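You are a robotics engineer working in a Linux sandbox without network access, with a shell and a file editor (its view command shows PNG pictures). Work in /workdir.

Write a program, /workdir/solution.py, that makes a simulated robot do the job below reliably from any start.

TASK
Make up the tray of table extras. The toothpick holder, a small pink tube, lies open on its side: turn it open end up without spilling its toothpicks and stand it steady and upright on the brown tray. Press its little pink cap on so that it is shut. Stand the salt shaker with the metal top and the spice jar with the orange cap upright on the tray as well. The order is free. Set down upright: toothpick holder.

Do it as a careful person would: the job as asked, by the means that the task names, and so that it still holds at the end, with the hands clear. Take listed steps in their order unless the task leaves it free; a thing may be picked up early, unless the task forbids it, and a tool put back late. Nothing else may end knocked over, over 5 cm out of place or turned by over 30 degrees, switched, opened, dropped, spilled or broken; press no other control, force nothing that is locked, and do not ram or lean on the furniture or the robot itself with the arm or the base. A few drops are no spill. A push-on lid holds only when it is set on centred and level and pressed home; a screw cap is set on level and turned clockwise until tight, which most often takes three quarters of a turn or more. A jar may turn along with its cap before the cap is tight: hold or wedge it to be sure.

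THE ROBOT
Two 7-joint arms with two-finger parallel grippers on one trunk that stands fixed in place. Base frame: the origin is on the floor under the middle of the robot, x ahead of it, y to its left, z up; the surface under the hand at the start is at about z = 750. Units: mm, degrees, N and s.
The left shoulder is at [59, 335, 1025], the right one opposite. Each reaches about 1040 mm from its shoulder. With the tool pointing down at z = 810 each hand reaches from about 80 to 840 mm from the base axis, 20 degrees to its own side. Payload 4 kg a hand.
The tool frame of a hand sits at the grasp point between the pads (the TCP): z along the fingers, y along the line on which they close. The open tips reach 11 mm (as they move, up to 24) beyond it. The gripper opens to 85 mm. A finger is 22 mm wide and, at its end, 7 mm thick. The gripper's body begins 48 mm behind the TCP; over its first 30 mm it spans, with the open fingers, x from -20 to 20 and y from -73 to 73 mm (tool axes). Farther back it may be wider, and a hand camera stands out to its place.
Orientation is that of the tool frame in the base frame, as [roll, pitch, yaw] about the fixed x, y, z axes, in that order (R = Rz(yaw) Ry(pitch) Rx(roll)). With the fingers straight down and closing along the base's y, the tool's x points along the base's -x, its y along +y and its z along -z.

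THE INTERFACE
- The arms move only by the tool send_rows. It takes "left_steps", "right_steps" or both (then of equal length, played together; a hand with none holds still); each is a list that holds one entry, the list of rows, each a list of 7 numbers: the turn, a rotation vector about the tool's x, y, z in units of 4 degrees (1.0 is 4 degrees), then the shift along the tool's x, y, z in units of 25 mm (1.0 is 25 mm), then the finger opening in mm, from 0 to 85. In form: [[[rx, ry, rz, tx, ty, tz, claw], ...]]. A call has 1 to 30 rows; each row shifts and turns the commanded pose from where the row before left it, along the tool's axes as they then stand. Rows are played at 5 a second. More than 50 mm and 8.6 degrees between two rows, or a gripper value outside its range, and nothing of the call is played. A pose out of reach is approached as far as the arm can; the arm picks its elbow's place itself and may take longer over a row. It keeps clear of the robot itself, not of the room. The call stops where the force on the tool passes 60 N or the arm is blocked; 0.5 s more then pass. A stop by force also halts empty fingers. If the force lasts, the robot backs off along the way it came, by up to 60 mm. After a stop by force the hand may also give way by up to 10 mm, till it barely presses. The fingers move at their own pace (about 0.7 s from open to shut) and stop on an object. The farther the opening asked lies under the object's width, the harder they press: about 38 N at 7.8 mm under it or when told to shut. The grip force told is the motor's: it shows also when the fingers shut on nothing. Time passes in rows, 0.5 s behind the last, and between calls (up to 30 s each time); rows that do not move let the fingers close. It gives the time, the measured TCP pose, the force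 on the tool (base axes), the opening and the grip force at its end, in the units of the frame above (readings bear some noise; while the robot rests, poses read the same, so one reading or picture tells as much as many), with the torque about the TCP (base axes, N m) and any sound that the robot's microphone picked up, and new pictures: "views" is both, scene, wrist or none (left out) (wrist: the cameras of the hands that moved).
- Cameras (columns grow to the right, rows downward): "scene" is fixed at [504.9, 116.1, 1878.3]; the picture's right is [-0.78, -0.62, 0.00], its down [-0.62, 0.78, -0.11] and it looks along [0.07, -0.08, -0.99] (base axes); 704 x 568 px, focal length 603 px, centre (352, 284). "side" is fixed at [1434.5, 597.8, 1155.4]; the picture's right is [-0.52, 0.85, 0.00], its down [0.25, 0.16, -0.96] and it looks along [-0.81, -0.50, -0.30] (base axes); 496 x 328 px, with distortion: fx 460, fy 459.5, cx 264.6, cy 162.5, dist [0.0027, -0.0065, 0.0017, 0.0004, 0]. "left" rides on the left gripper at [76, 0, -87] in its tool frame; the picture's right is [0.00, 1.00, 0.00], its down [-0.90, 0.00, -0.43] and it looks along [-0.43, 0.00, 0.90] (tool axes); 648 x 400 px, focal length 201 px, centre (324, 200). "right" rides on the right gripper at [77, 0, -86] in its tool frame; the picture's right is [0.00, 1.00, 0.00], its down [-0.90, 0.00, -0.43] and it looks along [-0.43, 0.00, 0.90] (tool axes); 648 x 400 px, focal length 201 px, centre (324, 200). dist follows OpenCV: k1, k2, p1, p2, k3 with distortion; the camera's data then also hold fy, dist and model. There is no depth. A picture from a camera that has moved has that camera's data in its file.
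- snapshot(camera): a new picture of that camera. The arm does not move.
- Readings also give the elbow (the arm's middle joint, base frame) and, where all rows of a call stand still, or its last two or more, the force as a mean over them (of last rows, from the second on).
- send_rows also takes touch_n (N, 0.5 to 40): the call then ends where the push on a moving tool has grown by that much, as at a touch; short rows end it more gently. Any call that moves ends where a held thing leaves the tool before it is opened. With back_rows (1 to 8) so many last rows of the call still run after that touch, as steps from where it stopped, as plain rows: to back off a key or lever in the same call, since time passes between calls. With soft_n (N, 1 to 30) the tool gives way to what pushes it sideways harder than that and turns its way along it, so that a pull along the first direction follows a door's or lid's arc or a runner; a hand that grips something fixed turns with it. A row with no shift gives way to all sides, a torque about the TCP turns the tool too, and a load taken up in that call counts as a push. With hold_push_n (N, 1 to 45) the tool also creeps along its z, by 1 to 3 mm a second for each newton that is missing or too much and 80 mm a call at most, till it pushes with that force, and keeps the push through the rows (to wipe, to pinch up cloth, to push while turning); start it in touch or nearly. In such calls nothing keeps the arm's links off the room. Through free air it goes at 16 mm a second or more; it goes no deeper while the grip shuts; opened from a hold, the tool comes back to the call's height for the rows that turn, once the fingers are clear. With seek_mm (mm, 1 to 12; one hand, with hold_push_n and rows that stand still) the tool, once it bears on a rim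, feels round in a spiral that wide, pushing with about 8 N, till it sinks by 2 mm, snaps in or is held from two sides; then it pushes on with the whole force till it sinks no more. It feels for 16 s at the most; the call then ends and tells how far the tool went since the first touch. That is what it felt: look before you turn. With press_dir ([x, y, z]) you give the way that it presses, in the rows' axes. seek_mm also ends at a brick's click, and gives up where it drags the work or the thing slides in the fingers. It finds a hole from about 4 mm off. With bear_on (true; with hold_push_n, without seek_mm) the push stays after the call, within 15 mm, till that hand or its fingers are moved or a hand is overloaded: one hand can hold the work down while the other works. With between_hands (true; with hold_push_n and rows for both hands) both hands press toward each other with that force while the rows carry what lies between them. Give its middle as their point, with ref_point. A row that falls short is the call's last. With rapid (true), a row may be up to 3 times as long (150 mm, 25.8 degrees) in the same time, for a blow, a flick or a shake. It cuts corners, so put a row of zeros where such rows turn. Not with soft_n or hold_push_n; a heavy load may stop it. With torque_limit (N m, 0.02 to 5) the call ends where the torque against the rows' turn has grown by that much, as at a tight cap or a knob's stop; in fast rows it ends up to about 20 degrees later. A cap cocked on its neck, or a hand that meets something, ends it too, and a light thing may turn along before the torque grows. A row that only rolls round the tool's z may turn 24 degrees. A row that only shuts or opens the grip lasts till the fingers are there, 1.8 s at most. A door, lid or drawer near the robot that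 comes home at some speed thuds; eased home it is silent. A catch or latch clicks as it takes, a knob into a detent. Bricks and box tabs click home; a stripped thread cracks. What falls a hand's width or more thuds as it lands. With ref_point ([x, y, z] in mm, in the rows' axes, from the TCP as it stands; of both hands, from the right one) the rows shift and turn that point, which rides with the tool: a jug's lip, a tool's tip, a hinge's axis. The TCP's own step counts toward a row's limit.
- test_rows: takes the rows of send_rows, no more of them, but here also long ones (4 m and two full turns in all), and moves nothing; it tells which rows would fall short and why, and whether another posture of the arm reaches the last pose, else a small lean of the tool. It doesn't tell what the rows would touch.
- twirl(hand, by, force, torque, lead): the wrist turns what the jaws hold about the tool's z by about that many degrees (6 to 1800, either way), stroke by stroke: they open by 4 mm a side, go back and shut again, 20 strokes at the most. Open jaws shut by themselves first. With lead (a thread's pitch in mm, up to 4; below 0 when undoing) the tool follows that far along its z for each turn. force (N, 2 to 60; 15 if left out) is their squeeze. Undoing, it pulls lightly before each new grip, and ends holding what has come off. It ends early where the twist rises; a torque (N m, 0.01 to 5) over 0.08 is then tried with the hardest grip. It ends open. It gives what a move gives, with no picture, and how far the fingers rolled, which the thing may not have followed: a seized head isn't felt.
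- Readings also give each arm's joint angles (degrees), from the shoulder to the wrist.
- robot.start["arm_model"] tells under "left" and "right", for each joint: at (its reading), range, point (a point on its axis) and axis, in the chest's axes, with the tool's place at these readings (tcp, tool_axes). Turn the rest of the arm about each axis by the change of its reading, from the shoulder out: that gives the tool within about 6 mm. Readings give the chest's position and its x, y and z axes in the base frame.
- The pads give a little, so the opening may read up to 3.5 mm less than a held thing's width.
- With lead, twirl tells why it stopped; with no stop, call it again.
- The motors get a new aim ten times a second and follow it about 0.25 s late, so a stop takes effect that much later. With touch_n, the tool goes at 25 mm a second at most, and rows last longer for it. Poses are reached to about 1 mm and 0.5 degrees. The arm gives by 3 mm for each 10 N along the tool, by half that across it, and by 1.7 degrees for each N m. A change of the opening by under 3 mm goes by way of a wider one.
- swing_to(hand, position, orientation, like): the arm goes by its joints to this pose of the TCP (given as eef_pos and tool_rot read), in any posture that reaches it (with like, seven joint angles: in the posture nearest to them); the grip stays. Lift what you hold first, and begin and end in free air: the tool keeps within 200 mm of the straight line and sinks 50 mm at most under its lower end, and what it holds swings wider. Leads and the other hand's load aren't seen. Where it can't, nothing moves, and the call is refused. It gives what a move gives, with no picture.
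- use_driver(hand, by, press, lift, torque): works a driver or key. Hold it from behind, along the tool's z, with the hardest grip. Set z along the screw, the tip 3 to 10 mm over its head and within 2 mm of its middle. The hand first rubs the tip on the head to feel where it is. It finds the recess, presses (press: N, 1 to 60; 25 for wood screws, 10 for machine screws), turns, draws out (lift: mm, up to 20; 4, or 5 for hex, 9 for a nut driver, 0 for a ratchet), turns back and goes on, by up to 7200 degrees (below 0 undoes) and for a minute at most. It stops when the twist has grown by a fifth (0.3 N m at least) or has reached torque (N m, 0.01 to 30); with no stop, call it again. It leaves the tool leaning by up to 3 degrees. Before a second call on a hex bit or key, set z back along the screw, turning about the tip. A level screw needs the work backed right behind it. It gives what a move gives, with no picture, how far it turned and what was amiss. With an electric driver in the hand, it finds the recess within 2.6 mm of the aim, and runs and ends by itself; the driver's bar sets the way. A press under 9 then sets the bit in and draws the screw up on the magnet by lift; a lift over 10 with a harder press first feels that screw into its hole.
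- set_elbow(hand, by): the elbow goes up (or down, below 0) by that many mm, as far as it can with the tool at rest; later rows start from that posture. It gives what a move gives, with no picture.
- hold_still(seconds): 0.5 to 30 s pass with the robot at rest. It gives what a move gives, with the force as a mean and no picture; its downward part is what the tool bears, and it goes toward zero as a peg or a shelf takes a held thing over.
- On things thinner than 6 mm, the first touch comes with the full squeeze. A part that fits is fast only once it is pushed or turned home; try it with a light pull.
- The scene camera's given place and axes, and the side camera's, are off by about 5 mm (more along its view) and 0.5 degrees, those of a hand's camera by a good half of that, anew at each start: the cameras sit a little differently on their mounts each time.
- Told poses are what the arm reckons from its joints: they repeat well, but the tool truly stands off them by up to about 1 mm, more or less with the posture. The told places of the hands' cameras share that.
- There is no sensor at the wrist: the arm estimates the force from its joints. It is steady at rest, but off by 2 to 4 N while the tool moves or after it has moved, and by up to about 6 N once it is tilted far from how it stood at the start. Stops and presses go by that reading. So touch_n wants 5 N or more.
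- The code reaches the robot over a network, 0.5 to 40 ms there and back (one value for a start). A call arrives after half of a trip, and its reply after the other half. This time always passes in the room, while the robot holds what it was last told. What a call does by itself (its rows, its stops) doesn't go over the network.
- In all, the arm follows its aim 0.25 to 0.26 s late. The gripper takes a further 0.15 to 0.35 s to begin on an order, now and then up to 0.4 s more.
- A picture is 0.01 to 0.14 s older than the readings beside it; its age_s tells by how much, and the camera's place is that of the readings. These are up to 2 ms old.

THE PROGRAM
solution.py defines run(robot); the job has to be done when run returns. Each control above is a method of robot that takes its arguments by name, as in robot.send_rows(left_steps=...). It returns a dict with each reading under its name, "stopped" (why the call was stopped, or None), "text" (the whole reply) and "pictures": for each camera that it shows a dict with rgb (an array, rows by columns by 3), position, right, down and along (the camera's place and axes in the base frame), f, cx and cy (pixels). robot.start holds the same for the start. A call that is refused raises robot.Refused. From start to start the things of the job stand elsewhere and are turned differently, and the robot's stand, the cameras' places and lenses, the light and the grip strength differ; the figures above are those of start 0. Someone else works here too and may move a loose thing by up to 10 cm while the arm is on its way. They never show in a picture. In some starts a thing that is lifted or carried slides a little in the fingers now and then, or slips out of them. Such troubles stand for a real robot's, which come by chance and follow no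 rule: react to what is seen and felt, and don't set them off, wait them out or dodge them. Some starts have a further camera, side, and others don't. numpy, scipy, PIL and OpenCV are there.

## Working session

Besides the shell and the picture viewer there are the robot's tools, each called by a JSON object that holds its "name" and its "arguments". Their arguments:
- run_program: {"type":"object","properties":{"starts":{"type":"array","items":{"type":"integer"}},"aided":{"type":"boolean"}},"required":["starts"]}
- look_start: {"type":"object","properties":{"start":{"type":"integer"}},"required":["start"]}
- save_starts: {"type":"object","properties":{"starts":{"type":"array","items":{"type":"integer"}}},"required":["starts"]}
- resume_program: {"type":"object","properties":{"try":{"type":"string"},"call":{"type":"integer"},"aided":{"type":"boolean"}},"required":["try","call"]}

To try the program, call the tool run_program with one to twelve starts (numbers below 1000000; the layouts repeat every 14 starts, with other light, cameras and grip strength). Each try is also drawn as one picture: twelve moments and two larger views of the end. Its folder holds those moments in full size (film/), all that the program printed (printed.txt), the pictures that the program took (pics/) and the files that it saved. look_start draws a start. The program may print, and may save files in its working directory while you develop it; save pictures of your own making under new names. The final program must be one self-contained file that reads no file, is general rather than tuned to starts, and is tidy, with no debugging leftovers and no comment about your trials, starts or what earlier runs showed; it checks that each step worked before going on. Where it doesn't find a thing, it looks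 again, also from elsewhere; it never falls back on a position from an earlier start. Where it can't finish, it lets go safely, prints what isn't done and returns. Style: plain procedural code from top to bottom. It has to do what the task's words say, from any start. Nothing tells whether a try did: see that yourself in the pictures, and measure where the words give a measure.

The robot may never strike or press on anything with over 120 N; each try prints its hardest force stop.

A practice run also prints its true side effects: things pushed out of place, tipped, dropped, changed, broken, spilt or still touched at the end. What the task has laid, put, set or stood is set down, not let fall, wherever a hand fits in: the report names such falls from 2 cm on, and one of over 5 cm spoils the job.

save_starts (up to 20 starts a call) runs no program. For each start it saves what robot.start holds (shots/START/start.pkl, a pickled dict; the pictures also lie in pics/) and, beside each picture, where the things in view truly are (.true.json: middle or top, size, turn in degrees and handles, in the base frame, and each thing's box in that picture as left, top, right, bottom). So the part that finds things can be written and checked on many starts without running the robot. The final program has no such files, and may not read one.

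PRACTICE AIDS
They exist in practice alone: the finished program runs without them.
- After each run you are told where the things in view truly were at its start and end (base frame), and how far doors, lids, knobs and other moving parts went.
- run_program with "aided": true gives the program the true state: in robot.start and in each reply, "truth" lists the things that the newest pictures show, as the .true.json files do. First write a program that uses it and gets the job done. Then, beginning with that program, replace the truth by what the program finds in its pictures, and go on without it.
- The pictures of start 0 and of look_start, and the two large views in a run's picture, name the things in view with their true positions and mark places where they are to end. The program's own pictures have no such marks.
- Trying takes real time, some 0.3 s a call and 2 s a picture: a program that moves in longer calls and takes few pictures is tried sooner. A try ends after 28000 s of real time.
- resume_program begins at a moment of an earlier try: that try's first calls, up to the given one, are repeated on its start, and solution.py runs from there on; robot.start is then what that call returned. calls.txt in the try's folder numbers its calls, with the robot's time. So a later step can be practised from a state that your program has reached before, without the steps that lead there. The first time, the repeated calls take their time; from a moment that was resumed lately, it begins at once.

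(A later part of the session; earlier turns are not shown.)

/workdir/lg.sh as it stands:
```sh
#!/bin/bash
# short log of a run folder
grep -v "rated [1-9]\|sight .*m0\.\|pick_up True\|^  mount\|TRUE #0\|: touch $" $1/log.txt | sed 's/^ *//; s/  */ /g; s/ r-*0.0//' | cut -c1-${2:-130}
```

{"name": "run_program", "arguments": {"starts": [100,101,102,103,104,105,106,107,108,109,110,111], "aided": true}}

```text
start 100: the program ran to its end; ended at 482 s after 244 calls; force stops 0; side effects: none; picture: runs/029_start100/film.png
truly, at the start (base frame, mm): toothpick holder middle [429.0, -161.0, 764.0], turned -45.0 degrees; canteen tray middle [505.0, 202.0, 761.0], turned 82.0 degrees; salt shaker middle [781.0, 38.0, 794.0], turned 65.0 degrees; spice jar middle [940.0, 239.0, 800.0], turned -173.0 degrees; holder cap middle [610.0, -140.0, 755.0], turned -90.0 degrees; jug lid middle [632.0, -402.0, 970.0], turned 28.0 degrees; curry plate middle [446.0, -317.0, 764.0], turned -50.0 degrees; water jug middle [610.0, -414.0, 859.0], turned 28.0 degrees; tumbler middle [680.0, 495.0, 796.0], turned -90.0 degrees; chicken scrap middle [780.0, -232.0, 765.0], turned -117.0 degrees; chicken bone middle [795.0, -239.0, 766.0], turned -142.0 degrees; chicken scrap middle [801.0, -259.0, 767.0], turned -70.0 degrees; flatbread piece middle [815.0, -242.0, 758.0]; chicken scrap middle [822.0, -245.0, 765.0], turned -105.0 degrees; bread plate middle [825.0, -255.0, 764.0], turned -80.0 degrees; mug middle [815.0, 475.0, 797.0], turned 110.0 degrees
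truly, at the end (base frame, mm): toothpick holder middle [423.0, 105.0, 785.0], turned -111.0 degrees; canteen tray middle [505.0, 202.0, 761.0], turned 82.0 degrees; salt shaker middle [454.0, 338.0, 798.0], turned 130.0 degrees; spice jar middle [572.0, 256.0, 804.0], turned -137.0 degrees; yoghurt plate middle [446.0, -505.0, 764.0], turned -15.0 degrees
END #244 t482 cpu 53 True misses 0

start 101: the program ran to its end; ended at 380 s after 196 calls; force stops 0; side effects: none; picture: runs/029_start101/film.png
truly, at the start (base frame, mm): toothpick holder middle [379.0, -161.0, 764.0], turned -45.0 degrees; canteen tray middle [520.0, 170.0, 761.0], turned -90.0 degrees; salt shaker middle [890.0, 122.0, 794.0], turned -30.0 degrees; spice jar middle [815.0, 247.0, 800.0], turned 166.0 degrees; jug lid middle [582.0, -402.0, 970.0], turned 28.0 degrees; holder cap middle [560.0, -140.0, 755.0], turned -90.0 degrees; curry plate middle [396.0, -317.0, 764.0], turned -50.0 degrees; water jug middle [560.0, -414.0, 859.0], turned 28.0 degrees; tumbler middle [630.0, 495.0, 796.0], turned -90.0 degrees; chicken scrap middle [730.0, -232.0, 765.0], turned -117.0 degrees; lid middle [815.0, 247.0, 844.0], turned 166.0 degrees; chicken bone middle [745.0, -239.0, 766.0], turned -142.0 degrees; chicken scrap middle [751.0, -259.0, 767.0], turned -70.0 degrees
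truly, at the end (base frame, mm): toothpick holder middle [556.0, 38.0, 785.0], turned -107.0 degrees; canteen tray middle [520.0, 170.0, 761.0], turned -90.0 degrees; salt shaker middle [425.0, 289.0, 798.0], turned -77.0 degrees; spice jar middle [613.0, 314.0, 804.0], turned 148.0 degrees; yoghurt plate middle [396.0, -505.0, 764.0], turned -15.0 degrees; jug lid middle [582.0, -402.0, 970.0], turned 28.0 degrees
END #196 t380 cpu 54 True misses 0

start 102: the program ran to its end; ended at 343 s after 184 calls; force stops 0; side effects: none; picture: runs/029_start102/film.png
truly, at the start (base frame, mm): toothpick holder middle [429.0, -111.0, 764.0], turned -45.0 degrees; canteen tray middle [561.0, 242.0, 761.0], turned 86.0 degrees; salt shaker middle [683.0, -51.0, 794.0], turned 166.0 degrees; spice jar middle [891.0, 43.0, 800.0], turned -180.0 degrees; jug lid middle [632.0, -352.0, 970.0], turned 28.0 degrees; water jug middle [610.0, -364.0, 859.0], turned 28.0 degrees; curry plate middle [446.0, -267.0, 764.0], turned -50.0 degrees; holder cap middle [610.0, -90.0, 755.0], turned -90.0 degrees; yoghurt plate middle [446.0, -455.0, 764.0], turned -15.0 degrees; chicken scrap middle [780.0, -182.0, 765.0], turned -117.0 degrees; chicken bone middle [795.0, -189.0, 766.0], turned -142.0 degrees; chicken scrap middle [801.0, -209.0, 767.0], turned -70.0 degrees; jug lid middle [701.0, -520.0, 997.0], turned 2.0 degrees; flatbread piece middle [815.0, -192.0, 758.0]; chicken scrap middle [822.0, -195.0, 765.0], turned -105.0 degrees; bread plate middle [825.0, -205.0, 764.0], turned -80.0 degrees
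truly, at the end (base frame, mm): toothpick holder middle [474.0, 129.0, 785.0], turned -121.0 degrees; canteen tray middle [561.0, 242.0, 761.0], turned 86.0 degrees; salt shaker middle [556.0, 394.0, 798.0], turned 133.0 degrees; spice jar middle [656.0, 274.0, 804.0], turned -158.0 degrees
END #184 t343 cpu 40 True misses 0

start 103: the program ran to its end; ended at 342 s after 175 calls; force stops 0; side effects: none; picture: runs/029_start103/film.png
truly, at the start (base frame, mm): toothpick holder middle [429.0, -211.0, 764.0], turned -45.0 degrees; canteen tray middle [570.0, 120.0, 761.0], turned -90.0 degrees; salt shaker middle [663.0, -133.0, 794.0], turned -175.0 degrees; spice jar middle [890.0, 190.0, 800.0], turned 168.0 degrees; holder cap middle [610.0, -190.0, 755.0], turned -90.0 degrees; jug lid middle [632.0, -452.0, 970.0], turned 28.0 degrees; curry plate middle [446.0, -367.0, 764.0], turned -50.0 degrees; water jug middle [610.0, -464.0, 859.0], turned 28.0 degrees; chicken scrap middle [780.0, -282.0, 765.0], turned -117.0 degrees; chicken bone middle [795.0, -289.0, 766.0], turned -142.0 degrees; chicken scrap middle [801.0, -309.0, 767.0], turned -70.0 degrees; tumbler middle [680.0, 445.0, 796.0], turned -90.0 degrees; flatbread piece middle [815.0, -292.0, 758.0]; chicken scrap middle [822.0, -295.0, 765.0], turned -105.0 degrees; lid middle [890.0, 190.0, 844.0], turned 168.0 degrees; bread plate middle [825.0, -305.0, 764.0], turned -80.0 degrees
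truly, at the end (base frame, mm): toothpick holder middle [531.0, -6.0, 785.0], turned -106.0 degrees; canteen tray middle [570.0, 120.0, 761.0], turned -90.0 degrees; salt shaker middle [555.0, 263.0, 798.0], turned -158.0 degrees; spice jar middle [664.0, 206.0, 804.0], turned -140.0 degrees; yoghurt plate middle [446.0, -555.0, 764.0], turned -15.0 degrees
END #175 t342 cpu 40 True misses 0

start 104: the program ran to its end; ended at 359 s after 184 calls; force stops 0; side effects: none; picture: runs/029_start104/film.png
truly, at the start (base frame, mm): toothpick holder middle [379.0, -161.0, 764.0], turned -45.0 degrees; canteen tray middle [460.0, 189.0, 761.0], turned -177.0 degrees; salt shaker middle [797.0, 11.0, 794.0], turned -165.0 degrees; spice jar middle [850.0, 229.0, 800.0], turned 72.0 degrees; jug lid middle [582.0, -402.0, 970.0], turned 28.0 degrees; holder cap middle [560.0, -140.0, 755.0], turned -90.0 degrees; water jug middle [560.0, -414.0, 859.0], turned 28.0 degrees; curry plate middle [396.0, -317.0, 764.0], turned -50.0 degrees; chicken scrap middle [730.0, -232.0, 765.0], turned -117.0 degrees; chicken bone middle [745.0, -239.0, 766.0], turned -142.0 degrees; chicken scrap middle [751.0, -259.0, 767.0], turned -70.0 degrees; flatbread piece middle [765.0, -242.0, 758.0]; chicken scrap middle [772.0, -245.0, 765.0], turned -105.0 degrees; bread plate middle [775.0, -255.0, 764.0], turned -80.0 degrees; serving spoon middle [817.0, -257.0, 780.0], turned -125.0 degrees; tumbler middle [630.0, 495.0, 796.0], turned -90.0 degrees
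truly, at the end (base frame, mm): toothpick holder middle [465.0, 128.0, 785.0], turned 127.0 degrees; canteen tray middle [460.0, 189.0, 761.0], turned -177.0 degrees; salt shaker middle [551.0, 285.0, 798.0], turned -140.0 degrees; spice jar middle [614.0, 141.0, 804.0], turned 67.0 degrees; yoghurt plate middle [396.0, -505.0, 764.0], turned -15.0 degrees; jug lid middle [582.0, -402.0, 970.0], turned 28.0 degrees
END #184 t358 cpu 41 True misses 0

start 105: the program ran to its end; ended at 379 s after 207 calls; force stops 0; side effects: none; picture: runs/029_start105/film.png
truly, at the start (base frame, mm): toothpick holder middle [821.0, 111.0, 764.0], turned 135.0 degrees; canteen tray middle [704.0, -191.0, 761.0], turned 6.0 degrees; salt shaker middle [214.0, 102.0, 794.0], turned -143.0 degrees; spice jar middle [327.0, -37.0, 800.0], turned 64.0 degrees; jug lid middle [617.0, 353.0, 970.0], turned -152.0 degrees; chicken scrap middle [470.0, 182.0, 765.0], turned 63.0 degrees; chicken bone middle [455.0, 189.0, 766.0], turned 38.0 degrees; chicken scrap middle [449.0, 209.0, 767.0], turned 110.0 degrees; chicken scrap middle [428.0, 195.0, 765.0], turned 75.0 degrees; bread plate middle [425.0, 205.0, 764.0], turned 100.0 degrees; flatbread piece middle [435.0, 192.0, 758.0]; serving spoon middle [383.0, 207.0, 780.0], turned 56.0 degrees; water jug middle [640.0, 364.0, 859.0], turned -152.0 degrees; holder cap middle [640.0, 90.0, 755.0], turned 90.0 degrees; jug lid middle [549.0, 520.0, 997.0], turned -178.0 degrees; lid middle [327.0, -37.0, 844.0], turned 64.0 degrees
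truly, at the end (base frame, mm): toothpick holder middle [560.0, -186.0, 785.0], turned 102.0 degrees; canteen tray middle [704.0, -191.0, 761.0], turned 6.0 degrees; salt shaker middle [697.0, -245.0, 798.0], turned 149.0 degrees; spice jar middle [852.0, -241.0, 804.0], turned 21.0 degrees; jug lid middle [549.0, 520.0, 997.0], turned -178.0 degrees; small bowl middle [288.0, -515.0, 781.0], turned 90.0 degrees; tub lid middle [275.0, 600.0, 754.0], turned 98.0 degrees; tumbler middle [265.0, -400.0, 796.0], turned 90.0 degrees; mug middle [435.0, -525.0, 797.0], turned -70.0 degrees; chicken piece middle [343.0, 416.0, 776.0], turned 152.0 degrees; food tub middle [351.0, 395.0, 788.0], turned 129.0 degrees; chicken piece middle [342.0, 378.0, 777.0], turned 130.0 degrees; potato piece middle [373.0, 397.0, 777.0], turned 52.0 degrees; underplate middle [348.0, 391.0, 764.0], turned 110.0 degrees
END #207 t379 cpu 45 True misses 0

start 106: the program ran to its end; ended at 369 s after 195 calls; force stops 0; side effects: none; picture: runs/029_start106/film.png
truly, at the start (base frame, mm): toothpick holder middle [429.0, -161.0, 764.0], turned -45.0 degrees; canteen tray middle [548.0, 138.0, 761.0], turned -99.0 degrees; salt shaker middle [860.0, -83.0, 794.0], turned -143.0 degrees; spice jar middle [972.0, -82.0, 800.0], turned 146.0 degrees; jug lid middle [632.0, -402.0, 970.0], turned 28.0 degrees; water jug middle [610.0, -414.0, 859.0], turned 28.0 degrees; curry plate middle [446.0, -317.0, 764.0], turned -50.0 degrees; holder cap middle [610.0, -140.0, 755.0], turned -90.0 degrees; jug lid middle [701.0, -570.0, 997.0], turned 2.0 degrees; yoghurt plate middle [446.0, -505.0, 764.0], turned -15.0 degrees; water jug middle [679.0, -571.0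, 869.0], turned 2.0 degrees; tumbler middle [680.0, 495.0, 796.0], turned -90.0 degrees; chicken scrap middle [780.0, -232.0, 765.0], turned -117.0 degrees
truly, at the end (base frame, mm): toothpick holder middle [569.0, 8.0, 785.0], turned -131.0 degrees; canteen tray middle [548.0, 138.0, 761.0], turned -99.0 degrees; salt shaker middle [593.0, 282.0, 798.0], turned -83.0 degrees; spice jar middle [476.0, 234.0, 804.0], turned -139.0 degrees; yoghurt plate middle [446.0, -505.0, 764.0], turned -15.0 degrees
END #195 t369 cpu 40 True misses 0

start 107: the program ran to its end; ended at 369 s after 194 calls; force stops 0; side effects: none; picture: runs/029_start107/film.png
truly, at the start (base frame, mm): toothpick holder middle [379.0, -111.0, 764.0], turned -45.0 degrees; canteen tray middle [440.0, 182.0, 761.0], turned 101.0 degrees; salt shaker middle [680.0, 131.0, 794.0], turned -17.0 degrees; spice jar middle [957.0, 62.0, 800.0], turned 29.0 degrees; holder cap middle [560.0, -90.0, 755.0], turned -90.0 degrees; jug lid middle [582.0, -352.0, 970.0], turned 28.0 degrees; water jug middle [560.0, -364.0, 859.0], turned 28.0 degrees; curry plate middle [396.0, -267.0, 764.0], turned -50.0 degrees; chicken scrap middle [730.0, -182.0, 765.0], turned -117.0 degrees; chicken bone middle [745.0, -189.0, 766.0], turned -142.0 degrees; chicken scrap middle [751.0, -209.0, 767.0], turned -70.0 degrees; flatbread piece middle [765.0, -192.0, 758.0]; chicken scrap middle [772.0, -195.0, 765.0], turned -105.0 degrees; bread plate middle [775.0, -205.0, 764.0], turned -80.0 degrees; serving spoon middle [817.0, -207.0, 780.0], turned -125.0 degrees; jug lid middle [651.0, -520.0, 997.0], turned 2.0 degrees
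truly, at the end (base frame, mm): toothpick holder middle [410.0, 33.0, 785.0], turned 153.0 degrees; canteen tray middle [440.0, 182.0, 761.0], turned 101.0 degrees; salt shaker middle [352.0, 278.0, 798.0], turned 9.0 degrees; spice jar middle [478.0, 147.0, 804.0], turned -59.0 degrees; yoghurt plate middle [396.0, -455.0, 764.0], turned -15.0 degrees; paper scrap middle [425.0, -697.0, 751.0], its own corners [[428.0, -664.0, 750.0], [392.0, -705.0, 750.0], [423.0, -731.0, 750.0], [458.0, -689.0, 750.0]], 100% lying open
END #194 t369 cpu 41 True misses 0

start 108: the program ran to its end; ended at 484 s after 255 calls; force stops 0; side effects: none; picture: runs/029_start108/film.png
truly, at the start (base frame, mm): toothpick holder middle [479.0, -161.0, 764.0], turned -45.0 degrees; canteen tray middle [543.0, 204.0, 761.0], turned -85.0 degrees; salt shaker middle [969.0, -44.0, 794.0], turned -71.0 degrees; spice jar middle [987.0, 81.0, 800.0], turned -62.0 degrees; jug lid middle [682.0, -402.0, 970.0], turned 28.0 degrees; curry plate middle [496.0, -317.0, 764.0], turned -50.0 degrees; water jug middle [660.0, -414.0, 859.0], turned 28.0 degrees; holder cap middle [660.0, -140.0, 755.0], turned -90.0 degrees; yoghurt plate middle [496.0, -505.0, 764.0], turned -15.0 degrees; chicken scrap middle [830.0, -232.0, 765.0], turned -117.0 degrees; jug lid middle [751.0, -570.0, 997.0], turned 2.0 degrees; chicken bone middle [845.0, -239.0, 766.0], turned -142.0 degrees; chicken scrap middle [851.0, -259.0, 767.0], turned -70.0 degrees; tumbler middle [730.0, 495.0, 796.0], turned -90.0 degrees; water jug middle [729.0, -571.0, 869.0], turned 2.0 degrees
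truly, at the end (base frame, mm): toothpick holder middle [504.0, 101.0, 785.0], turned -137.0 degrees; canteen tray middle [543.0, 204.0, 761.0], turned -85.0 degrees; salt shaker middle [588.0, 351.0, 798.0], turned -23.0 degrees; spice jar middle [446.0, 299.0, 804.0], turned -121.0 degrees
END #255 t484 cpu 55 True misses 0

start 109: the program ran to its end; ended at 333 s after 174 calls; force stops 0; side effects: none; picture: runs/029_start109/film.png
truly, at the start (base frame, mm): toothpick holder middle [429.0, -211.0, 764.0], turned -45.0 degrees; canteen tray middle [626.0, 93.0, 761.0], turned 8.0 degrees; salt shaker middle [722.0, -139.0, 794.0], turned 142.0 degrees; spice jar middle [904.0, 240.0, 800.0], turned -92.0 degrees; jug lid middle [632.0, -452.0, 970.0], turned 28.0 degrees; curry plate middle [446.0, -367.0, 764.0], turned -50.0 degrees; holder cap middle [610.0, -190.0, 755.0], turned -90.0 degrees; water jug middle [610.0, -464.0, 859.0], turned 28.0 degrees
truly, at the end (base frame, mm): toothpick holder middle [550.0, 8.0, 785.0], turned -103.0 degrees; canteen tray middle [626.0, 93.0, 761.0], turned 8.0 degrees; salt shaker middle [755.0, 195.0, 798.0], turned -155.0 degrees; spice jar middle [746.0, 45.0, 804.0], turned -161.0 degrees; yoghurt plate middle [446.0, -555.0, 764.0], turned -15.0 degrees
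END #174 t333 cpu 38 True misses 0

start 110: the program ran to its end; ended at 366 s after 198 calls; force stops 0; side effects: none; picture: runs/029_start110/film.png
truly, at the start (base frame, mm): toothpick holder middle [821.0, 111.0, 764.0], turned 135.0 degrees; canteen tray middle [691.0, -162.0, 761.0], turned 90.0 degrees; salt shaker middle [581.0, 171.0, 794.0], turned 131.0 degrees; spice jar middle [226.0, -142.0, 800.0], turned -65.0 degrees; jug lid middle [618.0, 352.0, 970.0], turned -152.0 degrees; chicken scrap middle [449.0, 209.0, 767.0], turned 110.0 degrees; chicken bone middle [455.0, 189.0, 766.0], turned 38.0 degrees; chicken scrap middle [470.0, 182.0, 765.0], turned 63.0 degrees; chicken scrap middle [428.0, 195.0, 765.0], turned 75.0 degrees; bread plate middle [425.0, 205.0, 764.0], turned 100.0 degrees; water jug middle [640.0, 364.0, 859.0], turned -152.0 degrees; flatbread piece middle [435.0, 192.0, 758.0]; serving spoon middle [383.0, 207.0, 780.0], turned 55.0 degrees; jug lid middle [549.0, 520.0, 997.0], turned -178.0 degrees; potato piece middle [373.0, 397.0, 777.0], turned 52.0 degrees; food tub middle [351.0, 395.0, 788.0], turned 128.0 degrees
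truly, at the end (base frame, mm): toothpick holder middle [638.0, -82.0, 785.0], turned -60.0 degrees; canteen tray middle [691.0, -162.0, 761.0], turned 90.0 degrees; salt shaker middle [746.0, -308.0, 798.0], turned 94.0 degrees; spice jar middle [605.0, -256.0, 804.0], turned -145.0 degrees; jug lid middle [549.0, 520.0, 997.0], turned -178.0 degrees; small bowl middle [288.0, -515.0, 781.0], turned 90.0 degrees; tub lid middle [275.0, 600.0, 754.0], turned 98.0 degrees; tumbler middle [265.0, -400.0, 796.0], turned 90.0 degrees; mug middle [435.0, -525.0, 797.0], turned -70.0 degrees; chicken piece middle [344.0, 416.0, 776.0], turned 152.0 degrees; food tub middle [351.0, 395.0, 788.0], turned 128.0 degrees; chicken piece middle [342.0, 378.0, 777.0], turned 130.0 degrees; potato piece middle [373.0, 397.0, 777.0], turned 52.0 degrees; underplate middle [348.0, 391.0, 764.0], turned 110.0 degrees
END #198 t366 cpu 47 True misses 0

start 111: the program ran to its end; ended at 369 s after 192 calls; force stops 0; side effects: none; picture: runs/029_start111/film.png
truly, at the start (base frame, mm): toothpick holder middle [379.0, -211.0, 764.0], turned -45.0 degrees; canteen tray middle [431.0, 139.0, 761.0], turned -95.0 degrees; salt shaker middle [845.0, 10.0, 794.0], turned 156.0 degrees; spice jar middle [892.0, 207.0, 800.0], turned -77.0 degrees; jug lid middle [582.0, -452.0, 970.0], turned 28.0 degrees; water jug middle [560.0, -464.0, 859.0], turned 28.0 degrees; holder cap middle [560.0, -190.0, 755.0], turned -90.0 degrees; curry plate middle [396.0, -367.0, 764.0], turned -50.0 degrees; tumbler middle [630.0, 445.0, 796.0], turned -90.0 degrees; chicken scrap middle [730.0, -282.0, 765.0], turned -117.0 degrees; chicken bone middle [745.0, -289.0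, 766.0], turned -142.0 degrees; chicken scrap middle [751.0, -309.0, 767.0], turned -70.0 degrees; jug lid middle [651.0, -620.0, 997.0], turned 2.0 degrees; chicken scrap middle [772.0, -295.0, 765.0], turned -105.0 degrees; flatbread piece middle [765.0, -292.0, 758.0]; mug middle [765.0, 425.0, 797.0], turned 110.0 degrees
truly, at the end (base frame, mm): toothpick holder middle [454.0, 23.0, 785.0], turned -113.0 degrees; canteen tray middle [431.0, 139.0, 761.0], turned -95.0 degrees; salt shaker middle [369.0, 288.0, 798.0], turned 81.0 degrees; spice jar middle [515.0, 276.0, 804.0], turned -11.0 degrees; jug lid middle [582.0, -452.0, 970.0], turned 28.0 degrees; yoghurt plate middle [396.0, -555.0, 764.0], turned -15.0 degrees
END #192 t369 cpu 44 True misses 0
```

```bash
cd /workdir; cp -r src src_v3; cat > an.sh <<'EOF'
#!/bin/bash
# an.sh PREFIX : anomalies per run
for r in runs/$1_*; do L=$r/log.txt; echo "${r#runs/} adv $(grep -c ADVANCE $L) ref $(grep -c REFUSED $L) short $(grep -c 'MOVE SHORT' $L) tips $(grep -c FINGERTIPS $L) none $(grep -c 'sight.*None\|aim None' $L) pf $(grep -c 'pick_up False' $L) left $(grep -c 'held thing left' $L) blocked $(grep -c 'blocked\|out of reach' $L) search $(grep -c SEARCH $L) shade $(grep mouth_shade $L | awk '{printf "%s ",$3}')" | sed 's/ [a-z]* 0\b//g'; done
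EOF
chmod +x an.sh; ./an.sh 029; for s in 100 108; do echo == $s; ./lg.sh runs/029_start$s 105 | grep -v "cap in hand\|mouth\|aim" | head -24; done
```

```text
029_start100 adv 8 none 1 pf 1.70 1.18 1.22 0.58 0.99 
029_start101 adv 6.62 1.26 1.02 
029_start102 adv 5.61 1.17 1.03 
029_start103 adv 5.54 1.20 0.96 
029_start104 adv 5.70 1.17 1.03 
029_start105 adv 6 shade 1.14 0.99 
029_start106 adv 5.68 1.14 1.00 
029_start107 adv 5.83 1.18 0.99 
029_start108 adv 8.51 1.20 1.02 
029_start109 adv 5.53 1.21 1.01 
029_start110 adv 6 shade 1.22 0.82 
029_start111 adv 5.50 1.14 1.04 
== 100
tray [505. 200.] h82 m0.94
#9 t25 ADVANCE salt [781. 35.5] h0 m0.12
INHAND #17 salt [ 0.3 -0.5 0.2] tilt 0 w 39.6 at [781. 38. 794.]
INHAND #23 salt [-1.6 0.1 3.2] tilt 1 w 38.8 at [621. 98. 824.]
#41 t82 ADVANCE spice [943.5 238.7] h4 m0.78
INHAND #49 spice [-10.5 -0.5 10. ] tilt 1 w 41.7 at [941. 238. 800.]
INHAND #50 spice [-30.4 -0.3 38. ] tilt 0 w 38.8 at [947. 241. 800.]
#57 t114 ADVANCE spice [949.3 239.7] h-3 m0.93
INHAND #64 spice [-9.2 -0.4 11.2] tilt 0 w 41.7 at [948. 239. 800.]
INHAND #65 spice [-23.4 -0.1 44.2] tilt 5 w 39.3 at [959. 242. 801.]
TRUE #67 t136 spice 955 240 800 0 y -179.0
#72 t144 ADVANCE spice [956.9 239. ] h64 m0.80
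INHAND #80 spice [-12.5 -0.8 6.4] tilt 1 w 42.3 at [956. 239. 800.]
#103 t199 ADVANCE holder [ 427.3 -162.3] LYING h44 m0.63
INHAND #124 holder [-0.4 0.1 15.5] tilt 90 w 28.7 at [ 429. -161. 765.]
TRUE #135 t269 holder 422 107 769 90 y -17.0
#141 t280 ADVANCE holder [422.4 105. ] LYING h70 m0.43
#147 t293 sight holder None
#147 t293 pick_up False [418.3 93.9 837.9 71.1 49.9] w 50.0
#151 t302 ADVANCE holder [421.5 104.7] LYING h251 m0.59
INHAND #175 holder [-1.8 0.4 17.9] tilt 90 w 28.7 at [423. 106. 769.]
#193 t388 ADVANCE cap [ 609.3 -141.8] h-1 m0.24
INHAND #202 cap [-1.5 0.4 22.3] tilt 0 w 28.7 at [ 610. -140. 755.]
#221 t433 send_rows r [421.6 106.2 840.4] F [0.4, -0.8, 0.1] w 28.7 stopped in row 22 (right hand): touch
== 108
tray [545. 200.] h94 m0.92
#9 t25 ADVANCE salt [971.5 -48.5] h0 m0.10
INHAND #17 salt [-1. 0. -1.8] tilt 0 w 38.4 at [970. -46. 794.]
TRUE #18 t50 salt 970 -47 822 1 y -68.0
INHAND #19 salt [-27.2 -0.4 19.4] tilt 1 w 32.8 at [942. -30. 794.]
#26 t64 ADVANCE salt [944.5 -36.5] h0 m0.05
INHAND #34 salt [-1.2 0.5 -0.8] tilt 0 w 38.8 at [943. -31. 794.]
#61 t123 ADVANCE spice [988.7 74.1] h4 m0.51
INHAND #71 spice [-12. 0.3 8.4] tilt 1 w 42.4 at [988. 83. 800.]
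TRUE #72 t147 spice 991 83 842 1 y -62.0
INHAND #73 spice [-34.3 0.3 33. ] tilt 3 w 38.4 at [995. 80. 801.]
TRUE #75 t152 spice 993 81 800 0 y -74.0
#80 t160 ADVANCE spice [994.2 75.3] h49 m0.72
INHAND #88 spice [-12.3 0.6 6.5] tilt 1 w 42.8 at [994. 83. 800.]
INHAND #93 spice [-39.1 -0.4 30.2] tilt 0 w 38.8 at [943. 106. 800.]
#100 t202 ADVANCE spice [943.5 100.3] h348 m0.85
INHAND #108 spice [-12.6 0.1 6.4] tilt 1 w 42.0 at [944. 108. 800.]
#135 t258 ADVANCE holder [ 477.9 -162.2] LYING h44 m0.80
INHAND #158 holder [-0.7 -0.4 14.1] tilt 90 w 28.8 at [ 480. -162. 765.]
#176 t343 ADVANCE holder [502.4 99.8] LYING h55 m0.33
TRUE #186 t365 holder 499 102 785 90 y 139.0
INHAND #187 holder [-3.8 -0. 15.2] tilt 82 w 28.8 at [499. 100. 785.]
INHAND #191 holder [-4.9 0. 11.5] tilt 34 w 28.4 at [501. 98. 794.]
#204 t392 ADVANCE cap [ 660. -143.2] h2 m0.29
```

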